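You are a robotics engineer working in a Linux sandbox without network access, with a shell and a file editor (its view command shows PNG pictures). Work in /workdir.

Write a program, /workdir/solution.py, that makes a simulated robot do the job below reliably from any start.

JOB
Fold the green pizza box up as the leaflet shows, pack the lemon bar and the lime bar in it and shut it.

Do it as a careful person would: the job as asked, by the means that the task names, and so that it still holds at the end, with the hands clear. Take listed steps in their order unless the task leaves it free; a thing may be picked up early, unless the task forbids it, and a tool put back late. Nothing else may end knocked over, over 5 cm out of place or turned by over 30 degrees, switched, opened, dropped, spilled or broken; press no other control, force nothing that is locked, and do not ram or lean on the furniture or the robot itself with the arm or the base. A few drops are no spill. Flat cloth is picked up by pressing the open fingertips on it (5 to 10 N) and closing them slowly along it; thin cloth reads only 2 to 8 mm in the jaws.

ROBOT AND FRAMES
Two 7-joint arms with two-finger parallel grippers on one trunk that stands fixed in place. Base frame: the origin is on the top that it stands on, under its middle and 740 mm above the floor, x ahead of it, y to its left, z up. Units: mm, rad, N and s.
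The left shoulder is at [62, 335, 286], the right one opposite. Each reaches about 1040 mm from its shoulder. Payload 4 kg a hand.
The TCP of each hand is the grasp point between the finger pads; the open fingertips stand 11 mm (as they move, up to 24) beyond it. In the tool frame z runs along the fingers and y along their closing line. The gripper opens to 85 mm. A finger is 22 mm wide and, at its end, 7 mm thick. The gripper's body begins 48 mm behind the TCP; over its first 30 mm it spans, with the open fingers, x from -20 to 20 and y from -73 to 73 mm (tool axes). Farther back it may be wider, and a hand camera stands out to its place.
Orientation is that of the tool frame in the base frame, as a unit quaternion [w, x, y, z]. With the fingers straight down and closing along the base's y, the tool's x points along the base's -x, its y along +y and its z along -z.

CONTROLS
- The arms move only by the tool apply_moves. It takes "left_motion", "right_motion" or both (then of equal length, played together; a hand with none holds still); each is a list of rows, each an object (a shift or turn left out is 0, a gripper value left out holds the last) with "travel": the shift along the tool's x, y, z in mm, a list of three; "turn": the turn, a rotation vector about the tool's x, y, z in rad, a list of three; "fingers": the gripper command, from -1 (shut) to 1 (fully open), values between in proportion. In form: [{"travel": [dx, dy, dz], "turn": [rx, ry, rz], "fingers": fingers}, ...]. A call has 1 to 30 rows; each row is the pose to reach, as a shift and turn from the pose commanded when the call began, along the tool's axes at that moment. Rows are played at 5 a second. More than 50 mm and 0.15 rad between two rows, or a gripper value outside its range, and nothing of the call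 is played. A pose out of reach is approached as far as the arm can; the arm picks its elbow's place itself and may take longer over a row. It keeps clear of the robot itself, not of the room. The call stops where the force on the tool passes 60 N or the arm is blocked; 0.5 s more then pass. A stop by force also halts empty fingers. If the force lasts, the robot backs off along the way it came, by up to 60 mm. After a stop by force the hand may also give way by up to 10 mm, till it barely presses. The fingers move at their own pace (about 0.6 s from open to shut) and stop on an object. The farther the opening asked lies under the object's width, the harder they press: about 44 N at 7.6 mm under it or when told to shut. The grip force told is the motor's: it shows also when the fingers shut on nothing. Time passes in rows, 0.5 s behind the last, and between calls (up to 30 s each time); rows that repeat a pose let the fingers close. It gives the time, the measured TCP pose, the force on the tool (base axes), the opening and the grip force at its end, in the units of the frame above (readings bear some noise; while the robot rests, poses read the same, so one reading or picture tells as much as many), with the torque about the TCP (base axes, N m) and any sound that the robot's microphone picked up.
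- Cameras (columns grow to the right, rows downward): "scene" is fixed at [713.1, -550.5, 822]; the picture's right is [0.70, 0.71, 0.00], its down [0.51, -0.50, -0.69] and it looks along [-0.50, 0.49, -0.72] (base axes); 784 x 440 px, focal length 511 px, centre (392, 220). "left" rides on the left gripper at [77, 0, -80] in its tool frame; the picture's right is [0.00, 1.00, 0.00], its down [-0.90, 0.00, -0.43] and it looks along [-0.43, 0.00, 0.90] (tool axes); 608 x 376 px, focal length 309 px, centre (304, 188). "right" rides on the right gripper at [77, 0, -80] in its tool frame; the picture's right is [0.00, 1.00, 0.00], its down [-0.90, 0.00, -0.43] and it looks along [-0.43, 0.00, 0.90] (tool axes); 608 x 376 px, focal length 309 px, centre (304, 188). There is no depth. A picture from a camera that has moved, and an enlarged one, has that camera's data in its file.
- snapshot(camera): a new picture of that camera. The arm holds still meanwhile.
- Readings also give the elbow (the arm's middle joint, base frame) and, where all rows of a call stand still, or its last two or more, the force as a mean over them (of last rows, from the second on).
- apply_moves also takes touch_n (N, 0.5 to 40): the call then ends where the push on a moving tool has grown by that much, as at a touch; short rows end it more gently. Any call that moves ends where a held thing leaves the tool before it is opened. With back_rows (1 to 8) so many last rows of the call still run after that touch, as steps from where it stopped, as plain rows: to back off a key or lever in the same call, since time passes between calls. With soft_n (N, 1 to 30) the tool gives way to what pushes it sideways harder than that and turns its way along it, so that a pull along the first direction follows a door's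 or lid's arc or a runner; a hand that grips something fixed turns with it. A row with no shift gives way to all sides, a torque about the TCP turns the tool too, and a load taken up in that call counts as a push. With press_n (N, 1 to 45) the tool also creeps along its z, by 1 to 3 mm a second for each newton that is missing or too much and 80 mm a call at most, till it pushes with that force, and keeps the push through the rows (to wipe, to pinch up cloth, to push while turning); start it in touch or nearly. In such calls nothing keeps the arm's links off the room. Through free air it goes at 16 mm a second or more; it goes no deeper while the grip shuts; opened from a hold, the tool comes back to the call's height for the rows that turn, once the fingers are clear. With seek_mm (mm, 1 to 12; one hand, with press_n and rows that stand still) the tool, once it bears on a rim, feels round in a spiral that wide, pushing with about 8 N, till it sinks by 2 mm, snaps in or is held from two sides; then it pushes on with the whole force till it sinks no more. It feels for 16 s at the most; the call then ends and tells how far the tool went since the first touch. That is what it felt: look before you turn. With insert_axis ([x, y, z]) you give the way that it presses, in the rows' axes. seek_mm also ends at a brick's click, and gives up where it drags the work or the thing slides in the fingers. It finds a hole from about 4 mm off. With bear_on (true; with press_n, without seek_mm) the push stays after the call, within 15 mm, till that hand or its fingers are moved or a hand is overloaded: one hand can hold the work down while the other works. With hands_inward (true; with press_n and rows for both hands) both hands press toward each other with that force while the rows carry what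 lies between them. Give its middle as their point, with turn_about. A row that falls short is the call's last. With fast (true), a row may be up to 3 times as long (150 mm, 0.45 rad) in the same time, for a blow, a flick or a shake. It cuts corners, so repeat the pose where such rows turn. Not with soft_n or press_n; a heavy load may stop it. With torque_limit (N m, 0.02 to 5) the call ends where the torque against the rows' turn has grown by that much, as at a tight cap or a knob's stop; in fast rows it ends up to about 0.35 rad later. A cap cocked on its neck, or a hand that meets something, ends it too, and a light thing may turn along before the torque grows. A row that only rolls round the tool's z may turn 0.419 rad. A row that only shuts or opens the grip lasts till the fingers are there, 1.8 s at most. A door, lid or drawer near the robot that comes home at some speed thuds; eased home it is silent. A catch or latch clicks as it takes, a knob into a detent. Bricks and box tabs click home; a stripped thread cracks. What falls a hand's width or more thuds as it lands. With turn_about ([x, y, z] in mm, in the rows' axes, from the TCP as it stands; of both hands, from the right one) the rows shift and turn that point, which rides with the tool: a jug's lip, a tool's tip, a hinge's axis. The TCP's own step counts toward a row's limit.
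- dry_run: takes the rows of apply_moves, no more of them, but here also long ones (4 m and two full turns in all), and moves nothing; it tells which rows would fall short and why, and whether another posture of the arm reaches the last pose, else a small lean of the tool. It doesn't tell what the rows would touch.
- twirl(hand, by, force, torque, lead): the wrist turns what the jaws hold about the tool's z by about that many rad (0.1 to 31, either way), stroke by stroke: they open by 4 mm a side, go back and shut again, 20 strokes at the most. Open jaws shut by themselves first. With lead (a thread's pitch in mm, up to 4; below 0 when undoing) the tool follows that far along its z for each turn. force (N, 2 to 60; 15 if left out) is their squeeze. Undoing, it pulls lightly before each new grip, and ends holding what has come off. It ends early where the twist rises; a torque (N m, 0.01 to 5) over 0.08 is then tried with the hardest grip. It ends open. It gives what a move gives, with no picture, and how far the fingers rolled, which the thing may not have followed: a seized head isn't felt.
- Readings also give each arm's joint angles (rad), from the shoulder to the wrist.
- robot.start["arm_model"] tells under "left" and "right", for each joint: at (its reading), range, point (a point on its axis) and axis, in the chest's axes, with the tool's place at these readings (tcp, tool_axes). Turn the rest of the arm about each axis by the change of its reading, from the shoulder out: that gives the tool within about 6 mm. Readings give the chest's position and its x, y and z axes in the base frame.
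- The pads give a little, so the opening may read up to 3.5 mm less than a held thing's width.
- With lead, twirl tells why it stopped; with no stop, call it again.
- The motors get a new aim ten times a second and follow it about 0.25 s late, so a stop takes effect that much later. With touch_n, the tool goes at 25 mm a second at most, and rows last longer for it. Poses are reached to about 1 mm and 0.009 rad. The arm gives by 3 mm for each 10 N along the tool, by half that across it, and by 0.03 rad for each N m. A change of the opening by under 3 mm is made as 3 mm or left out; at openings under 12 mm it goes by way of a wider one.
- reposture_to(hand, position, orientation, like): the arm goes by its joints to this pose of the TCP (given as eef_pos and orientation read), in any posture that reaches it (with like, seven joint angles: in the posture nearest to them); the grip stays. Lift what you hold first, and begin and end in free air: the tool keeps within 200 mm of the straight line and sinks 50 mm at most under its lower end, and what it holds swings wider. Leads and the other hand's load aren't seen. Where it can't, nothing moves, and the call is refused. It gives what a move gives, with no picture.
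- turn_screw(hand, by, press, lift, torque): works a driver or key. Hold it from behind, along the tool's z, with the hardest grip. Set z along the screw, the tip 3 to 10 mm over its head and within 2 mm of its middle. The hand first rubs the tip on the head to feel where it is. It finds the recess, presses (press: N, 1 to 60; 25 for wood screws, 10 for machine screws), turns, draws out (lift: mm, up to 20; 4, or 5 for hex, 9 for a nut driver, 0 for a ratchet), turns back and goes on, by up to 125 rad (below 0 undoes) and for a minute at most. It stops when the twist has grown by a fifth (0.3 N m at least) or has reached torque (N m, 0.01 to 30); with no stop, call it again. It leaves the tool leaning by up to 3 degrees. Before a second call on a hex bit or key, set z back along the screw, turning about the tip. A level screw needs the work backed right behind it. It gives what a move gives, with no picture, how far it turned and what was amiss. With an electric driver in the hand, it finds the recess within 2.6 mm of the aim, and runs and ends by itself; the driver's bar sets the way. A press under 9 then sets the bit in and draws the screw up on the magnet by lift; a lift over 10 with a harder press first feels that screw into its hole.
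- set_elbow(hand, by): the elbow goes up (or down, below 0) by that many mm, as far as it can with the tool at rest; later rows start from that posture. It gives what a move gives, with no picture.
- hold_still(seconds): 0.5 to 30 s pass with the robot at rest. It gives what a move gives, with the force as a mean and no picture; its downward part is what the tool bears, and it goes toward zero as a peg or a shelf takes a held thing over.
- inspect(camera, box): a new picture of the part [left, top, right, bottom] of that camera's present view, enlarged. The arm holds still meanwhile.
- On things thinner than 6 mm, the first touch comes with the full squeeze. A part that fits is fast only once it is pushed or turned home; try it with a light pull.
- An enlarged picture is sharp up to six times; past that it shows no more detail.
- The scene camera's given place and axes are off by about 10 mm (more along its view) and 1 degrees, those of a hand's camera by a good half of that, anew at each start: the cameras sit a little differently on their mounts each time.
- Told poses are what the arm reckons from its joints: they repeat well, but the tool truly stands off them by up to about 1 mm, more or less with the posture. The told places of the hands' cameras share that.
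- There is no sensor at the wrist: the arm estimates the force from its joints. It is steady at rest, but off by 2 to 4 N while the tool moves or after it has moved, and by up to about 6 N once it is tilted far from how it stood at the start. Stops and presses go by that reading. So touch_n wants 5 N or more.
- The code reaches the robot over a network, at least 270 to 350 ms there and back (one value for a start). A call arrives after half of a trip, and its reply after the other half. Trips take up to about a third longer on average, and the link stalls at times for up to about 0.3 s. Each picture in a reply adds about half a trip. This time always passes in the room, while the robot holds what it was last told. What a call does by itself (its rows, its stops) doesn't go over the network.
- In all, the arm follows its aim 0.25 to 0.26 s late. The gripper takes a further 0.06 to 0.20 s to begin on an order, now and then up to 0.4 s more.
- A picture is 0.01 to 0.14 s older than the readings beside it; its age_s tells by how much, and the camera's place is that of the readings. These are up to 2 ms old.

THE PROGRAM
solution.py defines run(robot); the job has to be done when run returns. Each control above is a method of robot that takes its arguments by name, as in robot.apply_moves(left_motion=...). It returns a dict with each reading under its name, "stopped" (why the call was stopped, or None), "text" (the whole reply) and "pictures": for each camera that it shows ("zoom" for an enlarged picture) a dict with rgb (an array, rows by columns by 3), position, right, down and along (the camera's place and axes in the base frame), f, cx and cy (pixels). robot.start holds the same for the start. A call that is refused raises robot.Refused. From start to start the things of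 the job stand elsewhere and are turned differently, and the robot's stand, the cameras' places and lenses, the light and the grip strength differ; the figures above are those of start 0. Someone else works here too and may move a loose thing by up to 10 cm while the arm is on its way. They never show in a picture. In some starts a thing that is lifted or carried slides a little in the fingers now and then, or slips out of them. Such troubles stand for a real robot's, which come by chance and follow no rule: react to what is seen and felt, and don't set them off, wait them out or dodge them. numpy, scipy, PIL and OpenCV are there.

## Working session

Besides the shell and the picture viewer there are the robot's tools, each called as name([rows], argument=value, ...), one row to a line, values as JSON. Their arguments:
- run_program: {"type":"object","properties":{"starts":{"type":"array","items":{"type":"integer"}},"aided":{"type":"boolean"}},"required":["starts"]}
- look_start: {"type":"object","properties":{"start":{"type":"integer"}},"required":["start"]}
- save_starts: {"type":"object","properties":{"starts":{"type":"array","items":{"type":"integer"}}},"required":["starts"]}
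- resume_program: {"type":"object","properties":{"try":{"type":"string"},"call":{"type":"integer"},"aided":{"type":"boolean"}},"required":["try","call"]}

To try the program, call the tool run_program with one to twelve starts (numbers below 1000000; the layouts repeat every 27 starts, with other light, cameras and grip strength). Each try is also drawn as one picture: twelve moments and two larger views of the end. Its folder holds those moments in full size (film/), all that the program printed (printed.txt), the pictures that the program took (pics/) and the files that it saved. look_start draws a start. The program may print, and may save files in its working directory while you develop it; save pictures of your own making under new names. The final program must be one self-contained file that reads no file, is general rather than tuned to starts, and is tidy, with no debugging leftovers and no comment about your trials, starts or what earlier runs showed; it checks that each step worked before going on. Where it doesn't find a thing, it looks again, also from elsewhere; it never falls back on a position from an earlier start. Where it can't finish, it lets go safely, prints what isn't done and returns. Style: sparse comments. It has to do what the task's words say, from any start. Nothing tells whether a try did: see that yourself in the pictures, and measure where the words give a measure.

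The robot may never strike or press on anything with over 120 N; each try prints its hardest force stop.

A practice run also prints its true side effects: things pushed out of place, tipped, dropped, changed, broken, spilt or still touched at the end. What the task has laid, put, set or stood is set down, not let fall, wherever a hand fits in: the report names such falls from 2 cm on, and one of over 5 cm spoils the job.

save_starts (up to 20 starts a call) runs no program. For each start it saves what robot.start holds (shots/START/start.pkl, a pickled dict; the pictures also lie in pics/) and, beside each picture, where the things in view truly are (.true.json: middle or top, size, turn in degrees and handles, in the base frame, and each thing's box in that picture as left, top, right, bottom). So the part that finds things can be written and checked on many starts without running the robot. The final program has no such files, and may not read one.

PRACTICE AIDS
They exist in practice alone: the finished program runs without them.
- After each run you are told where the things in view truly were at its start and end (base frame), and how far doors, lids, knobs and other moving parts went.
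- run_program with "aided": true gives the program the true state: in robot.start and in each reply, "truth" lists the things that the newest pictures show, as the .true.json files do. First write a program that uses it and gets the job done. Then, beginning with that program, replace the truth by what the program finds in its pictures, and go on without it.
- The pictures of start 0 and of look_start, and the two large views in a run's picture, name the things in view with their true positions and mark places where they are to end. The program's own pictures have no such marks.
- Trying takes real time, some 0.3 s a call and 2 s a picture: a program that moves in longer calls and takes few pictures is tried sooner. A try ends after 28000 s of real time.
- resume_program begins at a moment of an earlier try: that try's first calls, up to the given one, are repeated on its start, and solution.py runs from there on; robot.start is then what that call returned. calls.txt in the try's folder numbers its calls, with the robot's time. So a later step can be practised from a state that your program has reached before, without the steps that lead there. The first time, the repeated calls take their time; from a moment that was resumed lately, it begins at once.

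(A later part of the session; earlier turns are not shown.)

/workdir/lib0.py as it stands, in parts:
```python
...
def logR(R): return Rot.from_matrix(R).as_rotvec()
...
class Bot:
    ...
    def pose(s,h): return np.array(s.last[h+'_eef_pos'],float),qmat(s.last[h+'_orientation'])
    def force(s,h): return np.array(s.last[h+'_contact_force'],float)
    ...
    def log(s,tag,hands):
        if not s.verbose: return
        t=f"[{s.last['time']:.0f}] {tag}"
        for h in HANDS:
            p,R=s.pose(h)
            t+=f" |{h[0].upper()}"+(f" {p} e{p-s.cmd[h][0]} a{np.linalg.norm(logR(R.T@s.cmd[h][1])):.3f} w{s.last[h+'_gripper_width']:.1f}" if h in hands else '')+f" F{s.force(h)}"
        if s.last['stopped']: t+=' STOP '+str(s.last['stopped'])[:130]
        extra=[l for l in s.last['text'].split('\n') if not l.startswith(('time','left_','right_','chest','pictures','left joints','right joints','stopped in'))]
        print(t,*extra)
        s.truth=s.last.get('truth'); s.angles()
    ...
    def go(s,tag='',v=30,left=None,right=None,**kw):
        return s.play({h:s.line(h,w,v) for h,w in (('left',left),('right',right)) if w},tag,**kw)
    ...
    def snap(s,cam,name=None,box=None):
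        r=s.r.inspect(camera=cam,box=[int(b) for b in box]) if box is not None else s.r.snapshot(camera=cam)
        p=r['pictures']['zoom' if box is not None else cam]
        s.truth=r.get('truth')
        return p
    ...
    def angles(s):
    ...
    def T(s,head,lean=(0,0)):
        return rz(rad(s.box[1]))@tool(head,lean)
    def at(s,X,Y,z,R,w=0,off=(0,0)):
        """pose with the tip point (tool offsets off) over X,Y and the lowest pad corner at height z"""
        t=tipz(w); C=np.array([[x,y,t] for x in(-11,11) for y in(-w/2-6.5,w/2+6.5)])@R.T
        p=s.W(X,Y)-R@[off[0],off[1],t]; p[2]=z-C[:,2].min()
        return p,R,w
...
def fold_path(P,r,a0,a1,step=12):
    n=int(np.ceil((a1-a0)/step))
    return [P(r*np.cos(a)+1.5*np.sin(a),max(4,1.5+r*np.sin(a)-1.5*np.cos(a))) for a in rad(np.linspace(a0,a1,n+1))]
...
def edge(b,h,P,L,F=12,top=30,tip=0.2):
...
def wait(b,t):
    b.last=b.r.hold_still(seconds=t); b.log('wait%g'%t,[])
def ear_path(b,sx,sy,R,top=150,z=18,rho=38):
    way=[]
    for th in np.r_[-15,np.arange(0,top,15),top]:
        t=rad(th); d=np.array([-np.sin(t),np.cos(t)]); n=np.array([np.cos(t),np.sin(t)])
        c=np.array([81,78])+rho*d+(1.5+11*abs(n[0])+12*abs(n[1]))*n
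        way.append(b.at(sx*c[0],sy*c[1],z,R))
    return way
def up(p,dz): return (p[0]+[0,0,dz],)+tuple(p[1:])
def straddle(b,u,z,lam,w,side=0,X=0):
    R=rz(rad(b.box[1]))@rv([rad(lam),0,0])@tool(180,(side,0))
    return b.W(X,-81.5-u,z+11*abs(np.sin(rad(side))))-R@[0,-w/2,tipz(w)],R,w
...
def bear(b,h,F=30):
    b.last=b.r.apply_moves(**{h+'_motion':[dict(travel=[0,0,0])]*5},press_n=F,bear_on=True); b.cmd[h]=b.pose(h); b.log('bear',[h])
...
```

View /workdir/v/m.png

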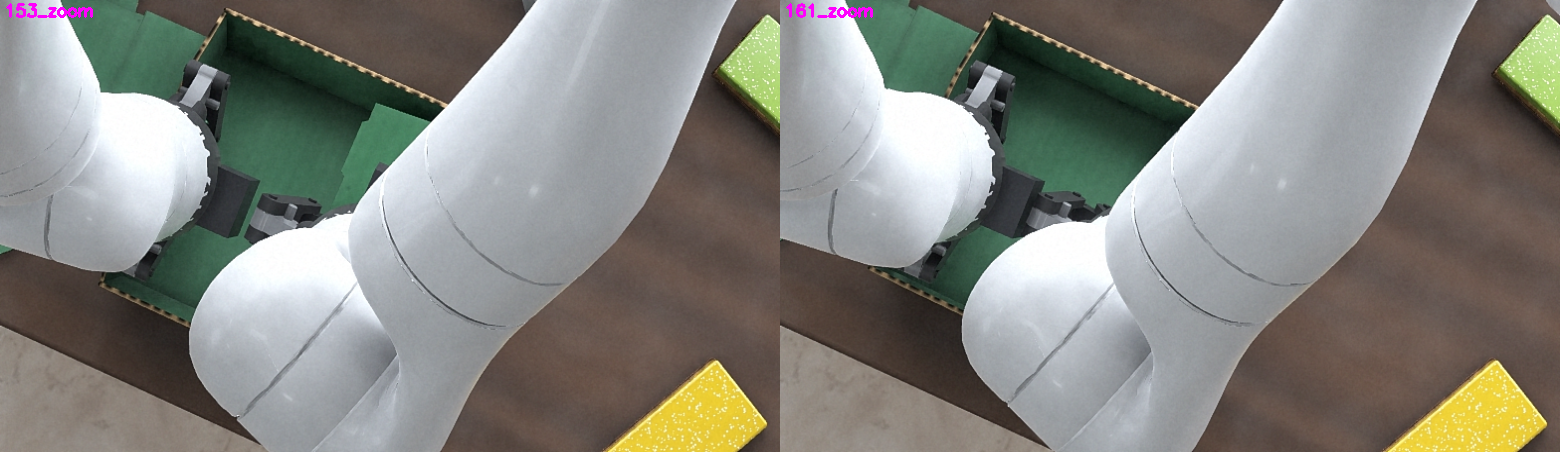

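```bash
cd /workdir
cat >> lib0.py <<'E'
def press(b,h,X,Y,R,F=35):
    b.go('down',**{h:[b.at(X,Y,70,R),b.at(X,Y,9,R)]}); b.go('down',v=5,**{h:[b.at(X,Y,-3,R)]}); bear(b,h,F)
def free(b,h,dz=66):
    b.go('free',**{h:[(b.cmd[h][0]+[0,0,dz],)]}); b.cmd[h]=(b.pose(h)[0],b.cmd[h][1])
E
cat > e16.py <<'E'
def run(robot):
    b=Bot(robot); b.snap('scene'); b.angles(); b.box=b.tbox
    b.go(left=[(None,None,0)],right=[(None,None,0)])
    cfg=(('right','left',-1,b.T(180),b.T(0,(12,0))),('left','right',1,b.T(0),b.T(180,(-10,0))))
    for h,o,sx,R,H in cfg:
        P=lambda u,z:b.at(sx*(76.5+u),0,z,R,0,(-11,0))
        b.go(**{h:[P(57,70),P(57,20)]})
        press(b,o,-45*sx,0,H,38)
        way=edge(b,h,P,51)
        b.go('fold',v=8,**{h:way+fold_path(P,38,40,153)}); wait(b,5)
        b.go('back',v=20,**{h:[P(-10,45),P(22,45),P(22,70)]})
        free(b,o)
    for h,o,sx,R,H in cfg[::-1]:
        b.go(**{h:[b.at(sx*100,0,70,R)]})
        press(b,o,-45*sx,0,H,15)
        for sy in (-1,1):
            Rr={(1,1):b.T(0,(0,-15)),(1,-1):b.T(70)}.get((sx,sy),b.T(180,(-12,0)))
            way=ear_path(b,sx,sy,Rr)
            way[0]=ear_path(b,sx,sy,Rr,a0=-40)[0]
            b.go('sweep',v=12,**{h:[up(way[0],45)]+way}); wait(b,3)
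            b.go('out',v=15,**{h:way[:6:-1]+[up(way[6],45)]})
        P=lambda u,z:b.at(sx*(76.5+u),0,z,R,0,(-11,0))
        b.go('repush',v=15,**{h:[P(20,63),P(20,35),P(0,35),P(0,35),P(20,35),P(20,70)]})
        free(b,o)
    H=b.T(90,(-10,0)); F=b.T(90)
    P=lambda u,z:b.at(0,-81.5-u,z,F,0,(11,0))
    b.go('to',left=[b.at(0,-130,80,b.T(45)),P(112,70),P(112,20)])
    press(b,'right',0,62,H,38)
    way=edge(b,'left',lambda u,z:P(u+58.3,z),48.2)
    b.go('set',v=8,left=way[:3]+[P(92,22),P(84,36),P(112,30),P(112,1)])
    b.go('curl',v=8,left=[P(104,1),P(99,14),P(91,32),P(78,50),P(62,63),P(45,66),P(30,54),P(15,42)]); wait(b,2)
    b.go('back',v=20,left=[P(40,60),P(90,55),P(90,1)])
    b.go('raise',v=8,left=[P(56,1),P(53,9),P(49,18),P(41,27),P(30,33),P(15,37),P(2,38)]); wait(b,4)
    S=lambda u,z,lam,w:straddle(b,u,z,lam,w,-16)
    b.go('turn',left=[P(30,38),P(70,45),S(85,80,0,50),S(80,43,36,50)])
E
sed -i 's/def ear_path(b,sx,sy,R,top=150,z=18,rho=38):/def ear_path(b,sx,sy,R,top=150,z=18,rho=38,a0=-15):/; s/np.r_\[-15,np.arange/np.r_[a0,np.arange/' lib0.py
python3 - <<'E'
s=open('/workdir/lib0.py').read()
s=s.replace("if not s.verbose: return\n","if not s.verbose: return\n        if tag in ('','down','free','touch','edge0','to','over') and not s.last['stopped']:\n            s.truth=s.last.get('truth'); return s.angles()\n")
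s=s.replace("""t+=f" |{h[0].upper()}"+(f" {p} e{p-s.cmd[h][0]} a{np.linalg.norm(logR(R.T@s.cmd[h][1])):.3f} w{s.last[h+'_gripper_width']:.1f}" if h in hands else '')+f" F{s.force(h)}\"""",
"""I=lambda v:' '.join(str(int(round(x))) for x in v)
            t+=f" |{h[0].upper()}"+(f" e({I(p-s.cmd[h][0])}) w{s.last[h+'_gripper_width']:.0f}" if h in hands else '')+f" F({I(s.force(h))})\"""")
s=s.replace("'stopped in'))]","'stopped in','stops so'))]").replace("str(s.last['stopped'])[:130]","str(s.last['stopped'])[11:75]")
open('/workdir/lib0.py','w').write(s)
E
cat lib0.py e16.py > solution.py
```

```text
(no output)
```

resume_program(try="017_start26", call=2, aided=true)

```text
start 26: the program ran to its end; ended at 198 s after 67 calls; force stops 0; side effects: gift is still touched; picture: runs/027_start26/film.png
truly, at the start (base frame, mm): green pizza box middle [203.0, -123.0, 2.0], turned 179.0 degrees; lemon bar middle [242.0, 140.0, 10.0], turned -119.0 degrees; green pizza box inside top [203.0, -125.0, 3.0], turned 179.0 degrees; lime bar middle [19.0, 144.0, 10.0], turned 160.0 degrees; green pizza box left back ear middle [303.0, -231.0, 2.0], turned to 0.0 degrees (shut 90.0, open 0.0); green pizza box left lid wing middle [291.0, -337.0, 2.0], turned to 0.0 degrees (shut 90.0, open 0.0); green pizza box left front ear middle [307.0, -17.0, 2.0], turned to -0.0 degrees (shut 90.0, open 0.0); green pizza box left side middle [305.0, -125.0, 2.0], turned to -0.0 degrees (shut 90.0, open 0.0); green pizza box lid middle [200.0, -332.0, 2.0], turned to 0.0 degrees (shut 90.0, open 0.0); green pizza box back wall middle [201.0, -230.0, 2.0], turned to -0.0 degrees (shut 90.0, open 0.0); green pizza box inner wall middle [206.0, 42.0, 2.0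], turned to 0.0 degrees (shut 90.0, open 0.0); green pizza box lid flap middle [198.0, -429.0, 2.0], turned to 0.0 degrees (shut 90.0, open 0.0); green pizza box wall top middle [205.0, 13.0, 2.0], turned to -0.0 degrees (shut 90.0, open 0.0); green pizza box front wall middle [205.0, -16.0, 2.0], turned to -0.0 degrees (shut 90.0, open 0.0); green pizza box right lid wing middle [108.0, -334.0, 2.0], turned to 0.0 degrees (shut 90.0, open 0.0); green pizza box right back ear middle [99.0, -228.0, 2.0], turned to 0.0 degrees (shut 90.0, open 0.0)
truly, at the end (base frame, mm): green pizza box middle [204.0, -124.0, 1.0], turned 179.0 degrees; lemon bar middle [242.0, 140.0, 10.0], turned -119.0 degrees; green pizza box inside top [204.0, -126.0, 3.0], turned 179.0 degrees; lime bar middle [19.0, 144.0, 10.0], turned 160.0 degrees; green pizza box inner wall middle [205.0, -18.0, 67.0], turned to 10.9 degrees (shut 90.0, open 0.0); green pizza box wall top middle [206.0, -7.0, 41.0], turned to 57.5 degrees (shut 90.0, open 0.0); green pizza box left back ear middle [253.0, -206.0, 29.0], turned to 83.8 degrees (shut 90.0, open 0.0); green pizza box back wall middle [202.0, -232.0, 2.0], turned to 0.4 degrees (shut 90.0, open 0.0); green pizza box right back ear middle [152.0, -204.0, 30.0], turned to 85.3 degrees (shut 90.0, open 0.0); green pizza box front wall middle [205.0, -24.0, 20.0], turned to 44.3 degrees (shut 90.0, open 0.0); green pizza box left front ear middle [255.0, -43.0, 30.0], turned to 83.1 degrees (shut 90.0, open 0.0); green pizza box left side middle [283.0, -126.0, 27.0], turned to 84.5 degrees (shut 90.0, open 0.0); green pizza box right side middle [125.0, -123.0, 27.0], turned to 84.2 degrees (shut 90.0, open 0.0); green pizza box right front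 ear middle [155.0, -44.0, 30.0], turned to 86.4 degrees (shut 90.0, open 0.0); green pizza box lid middle [201.0, -334.0, 2.0], turned to -0.4 degrees (shut 90.0, open 0.0); green pizza box left lid wing middle [293.0, -338.0, 2.0], turned to 0.0 degrees (shut 90.0, open 0.0)
truly, parts that move: green pizza box left back ear turns from 90 (shut) to 0 (open) degrees: 0 at the start, 0 to 83.8 on the way, 83.8 at the end; green pizza box left lid wing turns from 90 (shut) to 0 (open) degrees: 0 at the start, 0 to 0 on the way, 0 at the end; green pizza box left front ear turns from 90 (shut) to 0 (open) degrees: -0 at the start, -23.3 to 145.4 on the way, 83.1 at the end; green pizza box left side turns from 90 (shut) to 0 (open) degrees: -0 at the start, -0.1 to 144.7 on the way, 84.5 at the end; green pizza box lid turns from 90 (shut) to 0 (open) degrees: 0 at the start, -0.4 to 0 on the way, -0.4 at the end; green pizza box back wall turns from 90 (shut) to 0 (open) degrees: -0 at the start, -0 to 0.4 on the way, 0.4 at the end; green pizza box inner wall turns from 90 (shut) to 0 (open) degrees: 0 at the start, -0.1 to 31.3 on the way, 10.9 at the end; green pizza box lid flap turns from 90 (shut) to 0 (open) degrees: 0 at the start, 0 to 0 on the way, 0 at the end
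[204, -123, 1]y179 RS=5
[62] fold |L e(-4 -1 6) w0 F(-6 2 10) |R F(-2 -6 37)
      T: RS=141 RBE=-10 RFE=-10
[68] wait5 |L F(-3 1 7) |R F(-2 -6 37)
      T: pizza box=[205, -123, 1]y179 RS=144 RBE=-22 RFE=-22
[70] back |L e(-1 0 0) w0 F(2 -2 -1) |R F(-2 -6 37)
      T: RS=84 RBE=-8 RFE=-8
      T: pizza box=[204, -123, 2]y179
[77] bear |L F(1 -2 -2) |R e(0 0 0) w0 F(-4 -2 16)
[84] sweep |L e(0 -1 0) w0 F(4 -1 -2) |R F(-2 -2 15)
      T: pizza box=[205, -123, 2]y179 RFE=151 RS=81
[88] wait3 |L F(4 -1 -2) |R F(-1 -1 15)
      T: RFE=150 RS=80
[90] out |L e(-1 0 0) w0 F(2 -1 0) |R F(-2 -2 16)
      T: RFE=86
[97] sweep |L e(0 -1 0) w0 F(1 -2 -1) |R F(-2 -1 16)
      T: RBE=76 RS=92
[99] sweep |L e(0 0 0) w0 F(2 -1 -2) |R F(-2 -1 15)
      T: RBE=150 RS=79
[103] wait3 |L F(2 -1 -1) |R F(-2 -1 15)
      T: RBE=149
[106] out |L e(-1 -1 0) w0 F(1 -1 -1) |R F(-2 -1 15)
      T: RBE=85 RS=71
[110] repush |L e(-1 0 0) w0 F(1 0 -1) |R F(-2 -1 15)
      T: RS=84
[118] bear |L e(0 0 0) w0 F(0 3 15) |R F(-1 -1 0)
[124] sweep |L F(0 2 15) |R e(0 1 0) w0 F(-4 2 2)
      T: LFE=145 LS=78
[128] wait3 |L F(0 2 15) |R F(-4 2 2)
      T: pizza box=[205, -124, 2]y179
[130] out |L F(0 2 15) |R e(0 0 0) w0 F(-1 1 0)
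      T: LFE=83 LS=76
[137] sweep |L F(0 2 15) |R e(0 1 0) w0 F(-1 -5 0)
      T: LS=91
[139] sweep |L F(0 2 15) |R e(0 1 0) w0 F(-5 -2 1)
      T: LS=78
[143] wait3 |L F(0 2 15) |R F(-5 -2 1)
[146] out |L F(1 2 15) |R e(0 0 0) w0 F(-2 -1 -2)
      T: LS=76
[150] repush |L F(0 2 15) |R e(0 0 0) w0 F(-2 -1 0)
      T: LS=85
      T: L=0
      T: L=-0
[162] bear |L F(1 -2 0) |R e(0 0 0) w0 F(0 -1 38)
      T: pizza box=[205, -124, 1]y179
      T: IW=-0 FW=-0
      T: IW=0
[167] edge1 |L e(1 5 0) w0 F(3 10 5) |R F(0 -1 38)
[169] lift |L e(1 1 0) w0 F(0 -1 0) |R F(1 -4 39)
      T: pizza box=[204, -124, 1]y179
[174] set |L e(1 1 -1) w0 F(1 -2 1) |R F(1 -4 39)
      T: pizza box=[204, -125, 1]y179 IW=10
[179] curl |L e(0 1 -1) w0 F(0 0 1) |R F(1 -4 39)
      T: pizza box=[204, -124, 1]y179 IW=31 WT=103 FW=7
[181] wait2 |L F(0 0 1) |R F(1 -4 39)
      T: IW=30 WT=104
[184] back |L e(1 1 -1) w0 F(1 -1 1) |R F(1 -4 39)
      T: IW=15 WT=57 FW=5
[188] raise |L e(0 -5 15) w0 F(-4 1 33) |R F(1 -5 39)
      T: pizza box=[204, -125, 1]y179 WT=89 IW=6 FW=89 LFE=93 RFE=123 LS=89 RS=91
[193] wait4 |L F(-3 1 32) |R F(0 -4 39)
      T: WT=88 FW=90 LFE=94
[198] turn |L e(0 0 -1) w51 F(1 1 0) |R F(0 -4 39)
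      T: pizza box=[204, -124, 1]y179 IW=11 WT=58 FW=44 LFE=83 LS=85 RS=84 RFE=86
```

```bash
cd /workdir; ls; echo ------; cat lib0.py
```

```text
e1.py
e10.py
e11.py
e12.py
e13.py
e14.py
e15.py
e16.py
e2.py
e3.py
e4.py
e5.py
e6.py
e7.py
e8.py
e9.py
lib0.py
mont.py
pics
rb.py
rect.py
runs
shots
solution.py
start0
v
------
import numpy as np, cv2, time
from scipy.spatial.transform import Rotation as Rot
from PIL import Image
np.set_printoptions(precision=1,suppress=True,linewidth=200)
HANDS=('left','right')
rad=np.radians
def unit(v):
    v=np.asarray(v,float); return v/np.linalg.norm(v)
def rv(v): return Rot.from_rotvec(v).as_matrix()
def rz(a): return rv([0,0,a])
def qmat(q): return Rot.from_quat([q[1],q[2],q[3],q[0]]).as_matrix()
def matq(R):
    q=Rot.from_matrix(R).as_quat(); return [float(q[3]),*map(float,q[:3])]
def logR(R): return Rot.from_matrix(R).as_rotvec()
def tipz(w):
    y=37-(85-w)/2
    return 11+np.sqrt(57.5**2-y*y)-44
def tool(xdir,lean=(0,0)):
    """fingers down, tool x at heading xdir (deg); wrist leaning toward the vector lean (its length in deg)"""
    a=rad(xdir); x=np.array([np.cos(a),np.sin(a),0]); z=np.array([0,0,-1.])
    R=np.stack([x,np.cross(z,x),z],1)
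    return rv(rad(np.array([-lean[1],lean[0],0.])))@R
class Kin:
    def __init__(s,start,h):
        m=1 if h=='left' else -1
        s.at=np.zeros(7); s.lim=np.array([3.054,2.199,3.054,2.53,3.054,2.042,3.054])[:,None]*[-1,1]; s.lim[3,0]=.035
        s.pt=np.array([[60.1,y*m,z] for y,z in ((330,157.6),(335.4,285.9),(341.8,496.3),(335.4,706.7),(329,915.1),(328.8,1021),(328.7,1188.5))])
        s.ax=np.array([[0,0,-m],[0,1,0],[0,0,m],[0,1,0],[0,0,m],[0,1,0],[0,0,m]],float)
        s.tcp=np.array([60.1,328.7*m,1330.5]); s.R=np.diag([-1.,-1,1])
    def fk(s,q):
        R=np.eye(3); t=np.zeros(3); P=[];A=[]
        rs=Rot.from_rotvec(s.ax*(q-s.at)[:,None]).as_matrix()
        for i in range(7):
            P.append(R@s.pt[i]+t); A.append(R@s.ax[i])
            t=t+R@(s.pt[i]-rs[i]@s.pt[i]); R=R@rs[i]
        return R@s.tcp+t,R@s.R,np.array(P),np.array(A)
    def ik(s,p,R,q,n=60,margin=.05):
        q=np.array(q,float)
        for _ in range(n):
            pp,RR,P,A=s.fk(q)
            e=np.r_[(p-pp)/300,logR(R@RR.T)]
            if np.abs(e).max()<1e-3: return q,True
            J=np.vstack([np.cross(A,pp-P).T/300,A.T])
            dq=J.T@np.linalg.solve(J@J.T+.003*np.eye(6),e)
            dq*=min(1,.3/np.abs(dq).max())
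            q=np.clip(q+dq,s.lim[:,0]+margin,s.lim[:,1]-margin)
        return q,False
    def seed(s,p,R,swivel=0):
        """elbow-up posture for a pose"""
        best=None
        W=p-310*R[:,2]; S=s.pt[1]; az=np.arctan2(W[1]-S[1],W[0]-S[0])
        _,_,P,A=s.fk(s.at)
        sg=np.sign(s.ax[0][2])
        for sgn in (1,-1):
            for q7 in (-2,0,2):
                q,ok=s.ik(p,R,[sgn*az+swivel,.6,0,2.2,0,.4,q7],100)
                if ok:
                    E=s.fk(q)[2][3]; c=-E[2]+20*np.abs(q[[2,4]]).sum()
                    if best is None or c<best[0]: best=c,q
        return None if best is None else best[1]
class Short(Exception): pass
class Bot:
    def __init__(s,robot):
        s.r=robot; s.last=robot.start; s.cmd={}; s.grip={}
        for h in HANDS:
            s.cmd[h]=s.pose(h); s.grip[h]=min(85,s.last[h+'_gripper_width'])
        s.kin={h:Kin(robot.start,h) for h in HANDS}; s.n=0; s.verbose=True; s.seen={}; s.truth=robot.start.get('truth'); s.angles()
    def pose(s,h): return np.array(s.last[h+'_eef_pos'],float),qmat(s.last[h+'_orientation'])
    def force(s,h): return np.array(s.last[h+'_contact_force'],float)
    def rows(s,h,path):
        p0,R0=s.cmd[h]
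        return [dict(travel=(R0.T@(p-p0)).tolist(),turn=logR(R0.T@R).tolist(),fingers=float(np.clip(w/42.5-1,-1,1))) for p,R,w in path]
    def play(s,paths,tag='',**kw):
        n=max(len(v) for v in paths.values())
        paths={h:v+[v[-1]]*(n-len(v)) for h,v in paths.items()}
        for i in range(0,n,30):
            part={h:v[i:i+30] for h,v in paths.items()}
            s.last=s.r.apply_moves(**{h+'_motion':s.rows(h,v) for h,v in part.items()},**kw)
            for h,v in part.items():
                s.cmd[h]=v[-1][:2]; s.grip[h]=v[-1][2]
            s.log(tag,part)
            if s.last['stopped'] or kw or 'out of reach' in s.last['text']:
                for h in (HANDS if s.last['stopped'] else part): s.cmd[h]=s.pose(h)
            if 'out of reach' in s.last['text']:
                print({h:(s.last[h+'_joint angles'],s.last[h+'_elbow']) for h in HANDS}); raise Short()
            if s.last['stopped']: return False
        return True
    def log(s,tag,hands):
        if not s.verbose: return
        if tag in ('','down','free','touch','edge0','to','over') and not s.last['stopped']:
            s.truth=s.last.get('truth'); return s.angles()
        t=f"[{s.last['time']:.0f}] {tag}"
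        for h in HANDS:
            p,R=s.pose(h)
            I=lambda v:' '.join(str(int(round(x))) for x in v)
            t+=f" |{h[0].upper()}"+(f" e({I(p-s.cmd[h][0])}) w{s.last[h+'_gripper_width']:.0f}" if h in hands else '')+f" F({I(s.force(h))})"
        if s.last['stopped']: t+=' STOP '+str(s.last['stopped'])[11:75]
        extra=[l for l in s.last['text'].split('\n') if not l.startswith(('time','left_','right_','chest','pictures','left joints','right joints','stopped in','stops so'))]
        print(t,*extra)
        s.truth=s.last.get('truth'); s.angles()
    def line(s,h,way,v=30,om=.14):
        p0,R0=s.cmd[h]; w0=s.grip[h]; out=[]
        for it in way:
            p,R,w=(list(it)+[None,None])[:3]
            p=p0 if p is None else np.array(p,float); R=R0 if R is None else R; w=w0 if w is None else w
            d=logR(R0.T@R)
            n=max(1,int(np.ceil(max(np.linalg.norm(p-p0)/v,np.linalg.norm(d)/om)-1e-6)))
            out+=[(p0+(p-p0)*k/n,R0@rv(d*k/n),w) for k in range(1,n+1)]
            p0,R0,w0=p,R,w
        return out
    def go(s,tag='',v=30,left=None,right=None,**kw):
        return s.play({h:s.line(h,w,v) for h,w in (('left',left),('right',right)) if w},tag,**kw)
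    def stage(s,h,p,R,w=None):
        q=s.kin[h].seed(np.array(p,float),R)
        print('stage',h,None if q is None else np.round(q,2).tolist())
        s.last=s.r.reposture_to(hand=h,position=list(map(float,p)),orientation=matq(R),like=q.tolist())
        s.cmd[h]=(np.array(p,float),R); s.log('stage',[h])
        print('   q',s.last[h+'_joint angles'],s.last[h+'_elbow'])
    def snap(s,cam,name=None,box=None):
        r=s.r.inspect(camera=cam,box=[int(b) for b in box]) if box is not None else s.r.snapshot(camera=cam)
        p=r['pictures']['zoom' if box is not None else cam]
        s.truth=r.get('truth')
        return p
    def zoom(s,P,half=130):
        c=s.scene=s.r.start['pictures'].get('scene') or getattr(s,'scene',None) or s.snap('scene')
        uv,z=proj(c,P); k=half*c['f']/z
        p=s.snap('scene',box=np.clip([uv[0]-k*1.78,uv[1]-k,uv[0]+k*1.78,uv[1]+k],0,[784,440,784,440]))
        s.angles(); return p
    def angles(s):
        if not s.truth: return
        out=[]
        for t in s.truth:
            n=t['name']
            if 'inside' in n or not ('green pizza' in n or n.endswith(' bar')): continue
            k=''.join(w[0] for w in n[16:].split()).upper() if 'now' in t else n[-9:]
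            v=f"{t['now']+0.01:.0f}" if 'now' in t else f"{[int(x) for x in t['centre']]}y{t['yaw']:.0f}"+(f"t{t['tilt']}" if t.get('tilt') else '')
            if n=='green pizza box': s.tbox=(np.array(t['centre'][:2]),t['yaw'])
            if s.seen.get(k,'0')!=v: out.append(k+'='+v)
            s.seen[k]=v
        if out: print('      T:',' '.join(out))
    def W(s,X,Y,z=0):
        c,a=s.box; return np.r_[c,0]+rz(rad(a))@[X,Y,z]
    def T(s,head,lean=(0,0)):
        return rz(rad(s.box[1]))@tool(head,lean)
    def at(s,X,Y,z,R,w=0,off=(0,0)):
        """pose with the tip point (tool offsets off) over X,Y and the lowest pad corner at height z"""
        t=tipz(w); C=np.array([[x,y,t] for x in(-11,11) for y in(-w/2-6.5,w/2+6.5)])@R.T
        p=s.W(X,Y)-R@[off[0],off[1],t]; p[2]=z-C[:,2].min()
        return p,R,w
def proj(p,P):
    d=np.asarray(P,float)-np.array(p['position'])
    z=d@np.array(p['along'])
    return np.stack([p['cx']+p['f']*(d@np.array(p['right']))/z,p['cy']+p['f']*(d@np.array(p['down']))/z],-1),z

def campose(C,xdir):
    """tool pose with the camera at C looking straight down"""
    R=tool(xdir)@rv([0,np.arctan2(.4329,.9014),0])
    return np.array(C,float)-R@[77,0,-80],R
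def edge_path(P,L,top=45,d=9,tip=-1.5):
    """P(u,z): pose with the pushing edge u outside the hinge at height z"""
    way=[P(L+6,10),P(L+6,tip),P(L-d,tip),P(L-d,tip)]
    for a in range(10,top+1,9):
        a=rad(a); r=L-d*(1-.35*a)
        way.append(P(r*np.cos(a),r*np.sin(a)+tip+.5))
    return way+[P(L+3,L*np.sin(a)-3),P(L+3,4)]
def fold_path(P,r,a0,a1,step=12):
    n=int(np.ceil((a1-a0)/step))
    return [P(r*np.cos(a)+1.5*np.sin(a),max(4,1.5+r*np.sin(a)-1.5*np.cos(a))) for a in rad(np.linspace(a0,a1,n+1))]
def hold(b,h,X,Y,R,F=38,w=0):
    b.go('hold0',**{h:[b.at(X,Y,9,R,w)]}); f0=b.force(h)[2]
    z=-8
    b.go('hold1',v=5,**{h:[b.at(X,Y,z,R,w)]}); f=b.force(h)[2]-f0
    z=3-(3-z)*min(1.8,F/max(f,1))
    b.go('hold2',v=5,**{h:[b.at(X,Y,z,R,w)]})
def edge(b,h,P,L,F=12,top=30,tip=0.2):
    b.go('touch',v=6,**{h:[P(L-16,8),P(L-16,-1.5)]})
    tip=b.pose(h)[0][2]-P(L-16,2.6)[0][2]+tip
    b.go('edge0',v=8,**{h:[P(L-16,6),P(L+5,6),P(L+5,tip)]}); f0=b.force(h)
    n=unit(P(1,0)[0]-P(0,0)[0]); d=6
    for _ in range(3):
        b.go('edge1',v=6,**{h:[P(L-d,tip)]}); f=(b.force(h)-f0)@n
        if f>F-3: break
        d+=min(6,(F-f)/1.5)
    d+=max(0,(F-f)/1.5)
    way=[]
    for a in np.linspace(0,rad(top),4)[1:]:
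        way.append(P((L-d)*np.cos(a),(L-d)*np.sin(a)+tip))
    b.go('lift',v=12,**{h:way+[P(L+5,L*np.sin(a)-3),P(L+5,tip)]})
    return [P(L-d,tip),P(L-d-1,6),P(L-d-4,12),P(L-d-9,19)]
def sync(b):
    for h in HANDS: b.cmd[h]=b.pose(h)
def wait(b,t):
    b.last=b.r.hold_still(seconds=t); b.log('wait%g'%t,[])
def ear_path(b,sx,sy,R,top=150,z=18,rho=38,a0=-15):
    way=[]
    for th in np.r_[a0,np.arange(0,top,15),top]:
        t=rad(th); d=np.array([-np.sin(t),np.cos(t)]); n=np.array([np.cos(t),np.sin(t)])
        c=np.array([81,78])+rho*d+(1.5+11*abs(n[0])+12*abs(n[1]))*n
        way.append(b.at(sx*c[0],sy*c[1],z,R))
    return way
def up(p,dz): return (p[0]+[0,0,dz],)+tuple(p[1:])
def straddle(b,u,z,lam,w,side=0,X=0):
    R=rz(rad(b.box[1]))@rv([rad(lam),0,0])@tool(180,(side,0))
    return b.W(X,-81.5-u,z+11*abs(np.sin(rad(side))))-R@[0,-w/2,tipz(w)],R,w
def insist(b,tag,v,h,way,o,depth=8):
    for _ in range(3):
        if b.go(tag,v=v,**{h:way}): return
        b.go('repress',v=5,**{o:[(b.cmd[o][0]-[0,0,depth],)]}); way=way[-1:]
def bear(b,h,F=30):
    b.last=b.r.apply_moves(**{h+'_motion':[dict(travel=[0,0,0])]*5},press_n=F,bear_on=True); b.cmd[h]=b.pose(h); b.log('bear',[h])
def insist(b,tag,v,h,way,o):
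    for _ in range(3):
        if b.go(tag,v=v,**{h:way}): return
        if b.force(o)[2]<15: bear(b,o)
        way=way[-1:]
        if 'limit' in str(b.last['stopped']): raise Short()
def press(b,h,X,Y,R,F=35):
    b.go('down',**{h:[b.at(X,Y,70,R),b.at(X,Y,9,R)]}); b.go('down',v=5,**{h:[b.at(X,Y,-3,R)]}); bear(b,h,F)
def free(b,h,dz=66):
    b.go('free',**{h:[(b.cmd[h][0]+[0,0,dz],)]}); b.cmd[h]=(b.pose(h)[0],b.cmd[h][1])
```

```bash
cd /workdir; cat e16.py; echo -------; cat e15.py; echo ------; cat runs/027_start26/calls.txt | tail -30; nproc; free -g
```

```text
def run(robot):
    b=Bot(robot); b.snap('scene'); b.angles(); b.box=b.tbox
    b.go(left=[(None,None,0)],right=[(None,None,0)])
    cfg=(('right','left',-1,b.T(180),b.T(0,(12,0))),('left','right',1,b.T(0),b.T(180,(-10,0))))
    for h,o,sx,R,H in cfg:
        P=lambda u,z:b.at(sx*(76.5+u),0,z,R,0,(-11,0))
        b.go(**{h:[P(57,70),P(57,20)]})
        press(b,o,-45*sx,0,H,38)
        way=edge(b,h,P,51)
        b.go('fold',v=8,**{h:way+fold_path(P,38,40,153)}); wait(b,5)
        b.go('back',v=20,**{h:[P(-10,45),P(22,45),P(22,70)]})
        free(b,o)
    for h,o,sx,R,H in cfg[::-1]:
        b.go(**{h:[b.at(sx*100,0,70,R)]})
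        press(b,o,-45*sx,0,H,15)
        for sy in (-1,1):
            Rr={(1,1):b.T(0,(0,-15)),(1,-1):b.T(70)}.get((sx,sy),b.T(180,(-12,0)))
            way=ear_path(b,sx,sy,Rr)
            way[0]=ear_path(b,sx,sy,Rr,a0=-40)[0]
            b.go('sweep',v=12,**{h:[up(way[0],45)]+way}); wait(b,3)
            b.go('out',v=15,**{h:way[:6:-1]+[up(way[6],45)]})
        P=lambda u,z:b.at(sx*(76.5+u),0,z,R,0,(-11,0))
        b.go('repush',v=15,**{h:[P(20,63),P(20,35),P(0,35),P(0,35),P(20,35),P(20,70)]})
        free(b,o)
    H=b.T(90,(-10,0)); F=b.T(90)
    P=lambda u,z:b.at(0,-81.5-u,z,F,0,(11,0))
    b.go('to',left=[b.at(0,-130,80,b.T(45)),P(112,70),P(112,20)])
    press(b,'right',0,62,H,38)
    way=edge(b,'left',lambda u,z:P(u+58.3,z),48.2)
    b.go('set',v=8,left=way[:3]+[P(92,22),P(84,36),P(112,30),P(112,1)])
    b.go('curl',v=8,left=[P(104,1),P(99,14),P(91,32),P(78,50),P(62,63),P(45,66),P(30,54),P(15,42)]); wait(b,2)
    b.go('back',v=20,left=[P(40,60),P(90,55),P(90,1)])
    b.go('raise',v=8,left=[P(56,1),P(53,9),P(49,18),P(41,27),P(30,33),P(15,37),P(2,38)]); wait(b,4)
    S=lambda u,z,lam,w:straddle(b,u,z,lam,w,-16)
    b.go('turn',left=[P(30,38),P(70,45),S(85,80,0,50),S(80,43,36,50)])
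-------
def run(robot):
    b=Bot(robot); b.snap('scene'); b.angles(); b.box=b.tbox
    bear(b,'right')
    S=lambda u,z,lam,w:straddle(b,u,z,lam,w,-16)
    G=lambda v,*way:insist(b,'roll',v,'left',list(way),'right')
    G(10,S(30,41,42,46),S(9.5,40,42,45))
    G(6,S(9.5,40,30,39))
    G(6,S(9.5,40,20,35))
    G(4,S(9.5,39,10,32))
    G(4,S(8,33,0,26))
    b.zoom(b.W(0,-60,30))
    G(4,S(6,26,0,20))
    G(4,S(3,22,0,15))
    G(4,S(2,20,0,9),(None,),(None,))
    b.zoom(b.W(0,-60,30))
    G(4,S(0,17,0,4),(None,),(None,))
    G(10,S(12,17,0,32),(None,),(None,))
    G(10,S(12,80,0,32))
    b.zoom(b.W(0,-60,30))
------
40 110.0 s apply_moves
41 111.4 s apply_moves
42 112.7 s apply_moves
43 114.4 s apply_moves
44 115.8 s apply_moves
45 117.6 s apply_moves
46 124.0 s apply_moves
47 127.8 s hold_still
48 130.3 s apply_moves
49 137.1 s apply_moves
50 139.3 s apply_moves
51 143.1 s hold_still
52 145.7 s apply_moves
53 150.1 s apply_moves
54 151.4 s apply_moves
55 155.0 s apply_moves
56 158.9 s apply_moves
57 160.3 s apply_moves
58 162.1 s apply_moves
59 164.3 s apply_moves
60 166.1 s apply_moves
61 167.2 s apply_moves
62 169.4 s apply_moves
63 173.6 s apply_moves
64 178.6 s apply_moves
65 181.4 s hold_still
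66 183.8 s apply_moves
67 187.9 s apply_moves
68 192.7 s hold_still
69 197.9 s apply_moves
2
               total        used        free      shared  buff/cache   available
Mem:               3           0           3           0           0           3
Swap:              0           0           0
```

```bash
cd /workdir; ls runs | tail -5; ls runs/027_start26 runs/027_start26/film runs/027_start26/pics; ls v; tail -40 runs/027_start26/printed.txt; cat mont.py
```

```text
023_start26
024_start26
025_start26
026_start26
027_start26
runs/027_start26:
calls.txt
film
film.png
pics
printed.txt
solution.py

runs/027_start26/film:
00_0s.png
01_15s.png
02_25s.png
03_46s.png
04_56s.png
05_74s.png
06_90s.png
07_110s.png
08_124s.png
09_155s.png
10_174s.png
11_198s.png

runs/027_start26/pics:
005_scene.json
005_scene.png
blank.png
leaf.png
m.png
m0.png
m1.png
m2.png
r0.png
r1.png
      T: RS=84
[118] bear |L e(0 0 0) w0 F(0 3 15) |R F(-1 -1 0)
[124] sweep |L F(0 2 15) |R e(0 1 0) w0 F(-4 2 2)
      T: LFE=145 LS=78
[128] wait3 |L F(0 2 15) |R F(-4 2 2)
      T: pizza box=[205, -124, 2]y179
[130] out |L F(0 2 15) |R e(0 0 0) w0 F(-1 1 0)
      T: LFE=83 LS=76
[137] sweep |L F(0 2 15) |R e(0 1 0) w0 F(-1 -5 0)
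      T: LS=91
[139] sweep |L F(0 2 15) |R e(0 1 0) w0 F(-5 -2 1)
      T: LS=78
[143] wait3 |L F(0 2 15) |R F(-5 -2 1)
[146] out |L F(1 2 15) |R e(0 0 0) w0 F(-2 -1 -2)
      T: LS=76
[150] repush |L F(0 2 15) |R e(0 0 0) w0 F(-2 -1 0)
      T: LS=85
      T: L=0
      T: L=-0
[162] bear |L F(1 -2 0) |R e(0 0 0) w0 F(0 -1 38)
      T: pizza box=[205, -124, 1]y179
      T: IW=-0 FW=-0
      T: IW=0
[167] edge1 |L e(1 5 0) w0 F(3 10 5) |R F(0 -1 38)
[169] lift |L e(1 1 0) w0 F(0 -1 0) |R F(1 -4 39)
      T: pizza box=[204, -124, 1]y179
[174] set |L e(1 1 -1) w0 F(1 -2 1) |R F(1 -4 39)
      T: pizza box=[204, -125, 1]y179 IW=10
[179] curl |L e(0 1 -1) w0 F(0 0 1) |R F(1 -4 39)
      T: pizza box=[204, -124, 1]y179 IW=31 WT=103 FW=7
[181] wait2 |L F(0 0 1) |R F(1 -4 39)
      T: IW=30 WT=104
[184] back |L e(1 1 -1) w0 F(1 -1 1) |R F(1 -4 39)
      T: IW=15 WT=57 FW=5
[188] raise |L e(0 -5 15) w0 F(-4 1 33) |R F(1 -5 39)
      T: pizza box=[204, -125, 1]y179 WT=89 IW=6 FW=89 LFE=93 RFE=123 LS=89 RS=91
[193] wait4 |L F(-3 1 32) |R F(0 -4 39)
      T: WT=88 FW=90 LFE=94
[198] turn |L e(0 0 -1) w51 F(1 1 0) |R F(0 -4 39)
      T: pizza box=[204, -124, 1]y179 IW=11 WT=58 FW=44 LFE=83 LS=85 RS=84 RFE=86
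import sys,glob,cv2,numpy as np
# mont.py run_dir [pattern] [cols] [width] [first] [last]
d=sorted(glob.glob('runs/%s*'%sys.argv[1]))[-1]
a=sys.argv[2:]+[None]*5
pat=a[0] or '*'; cols=int(a[1] or 3); w=int(a[2] or 600)
fs=[f for f in sorted(glob.glob(d+'/pics/*%s*.png'%pat.replace('*',''))) if '/000_' not in f] if pat!='film' else sorted(glob.glob(d+'/film/*.png'))
fs=fs[int(a[3] or 0):int(a[4] or 999)]
h=int(w*.58); T=[]
for f in fs:
    im=cv2.resize(cv2.imread(f),(w,h),interpolation=cv2.INTER_AREA); cv2.putText(im,f.split('/')[-1][:-4],(4,16),0,.55,(255,0,255),2); T.append(im)
while len(T)%cols: T.append(T[0]*0)
cv2.imwrite('v/m.png',np.vstack([np.hstack(T[i:i+cols]) for i in range(0,len(T),cols)])); print(d,len(fs))
```

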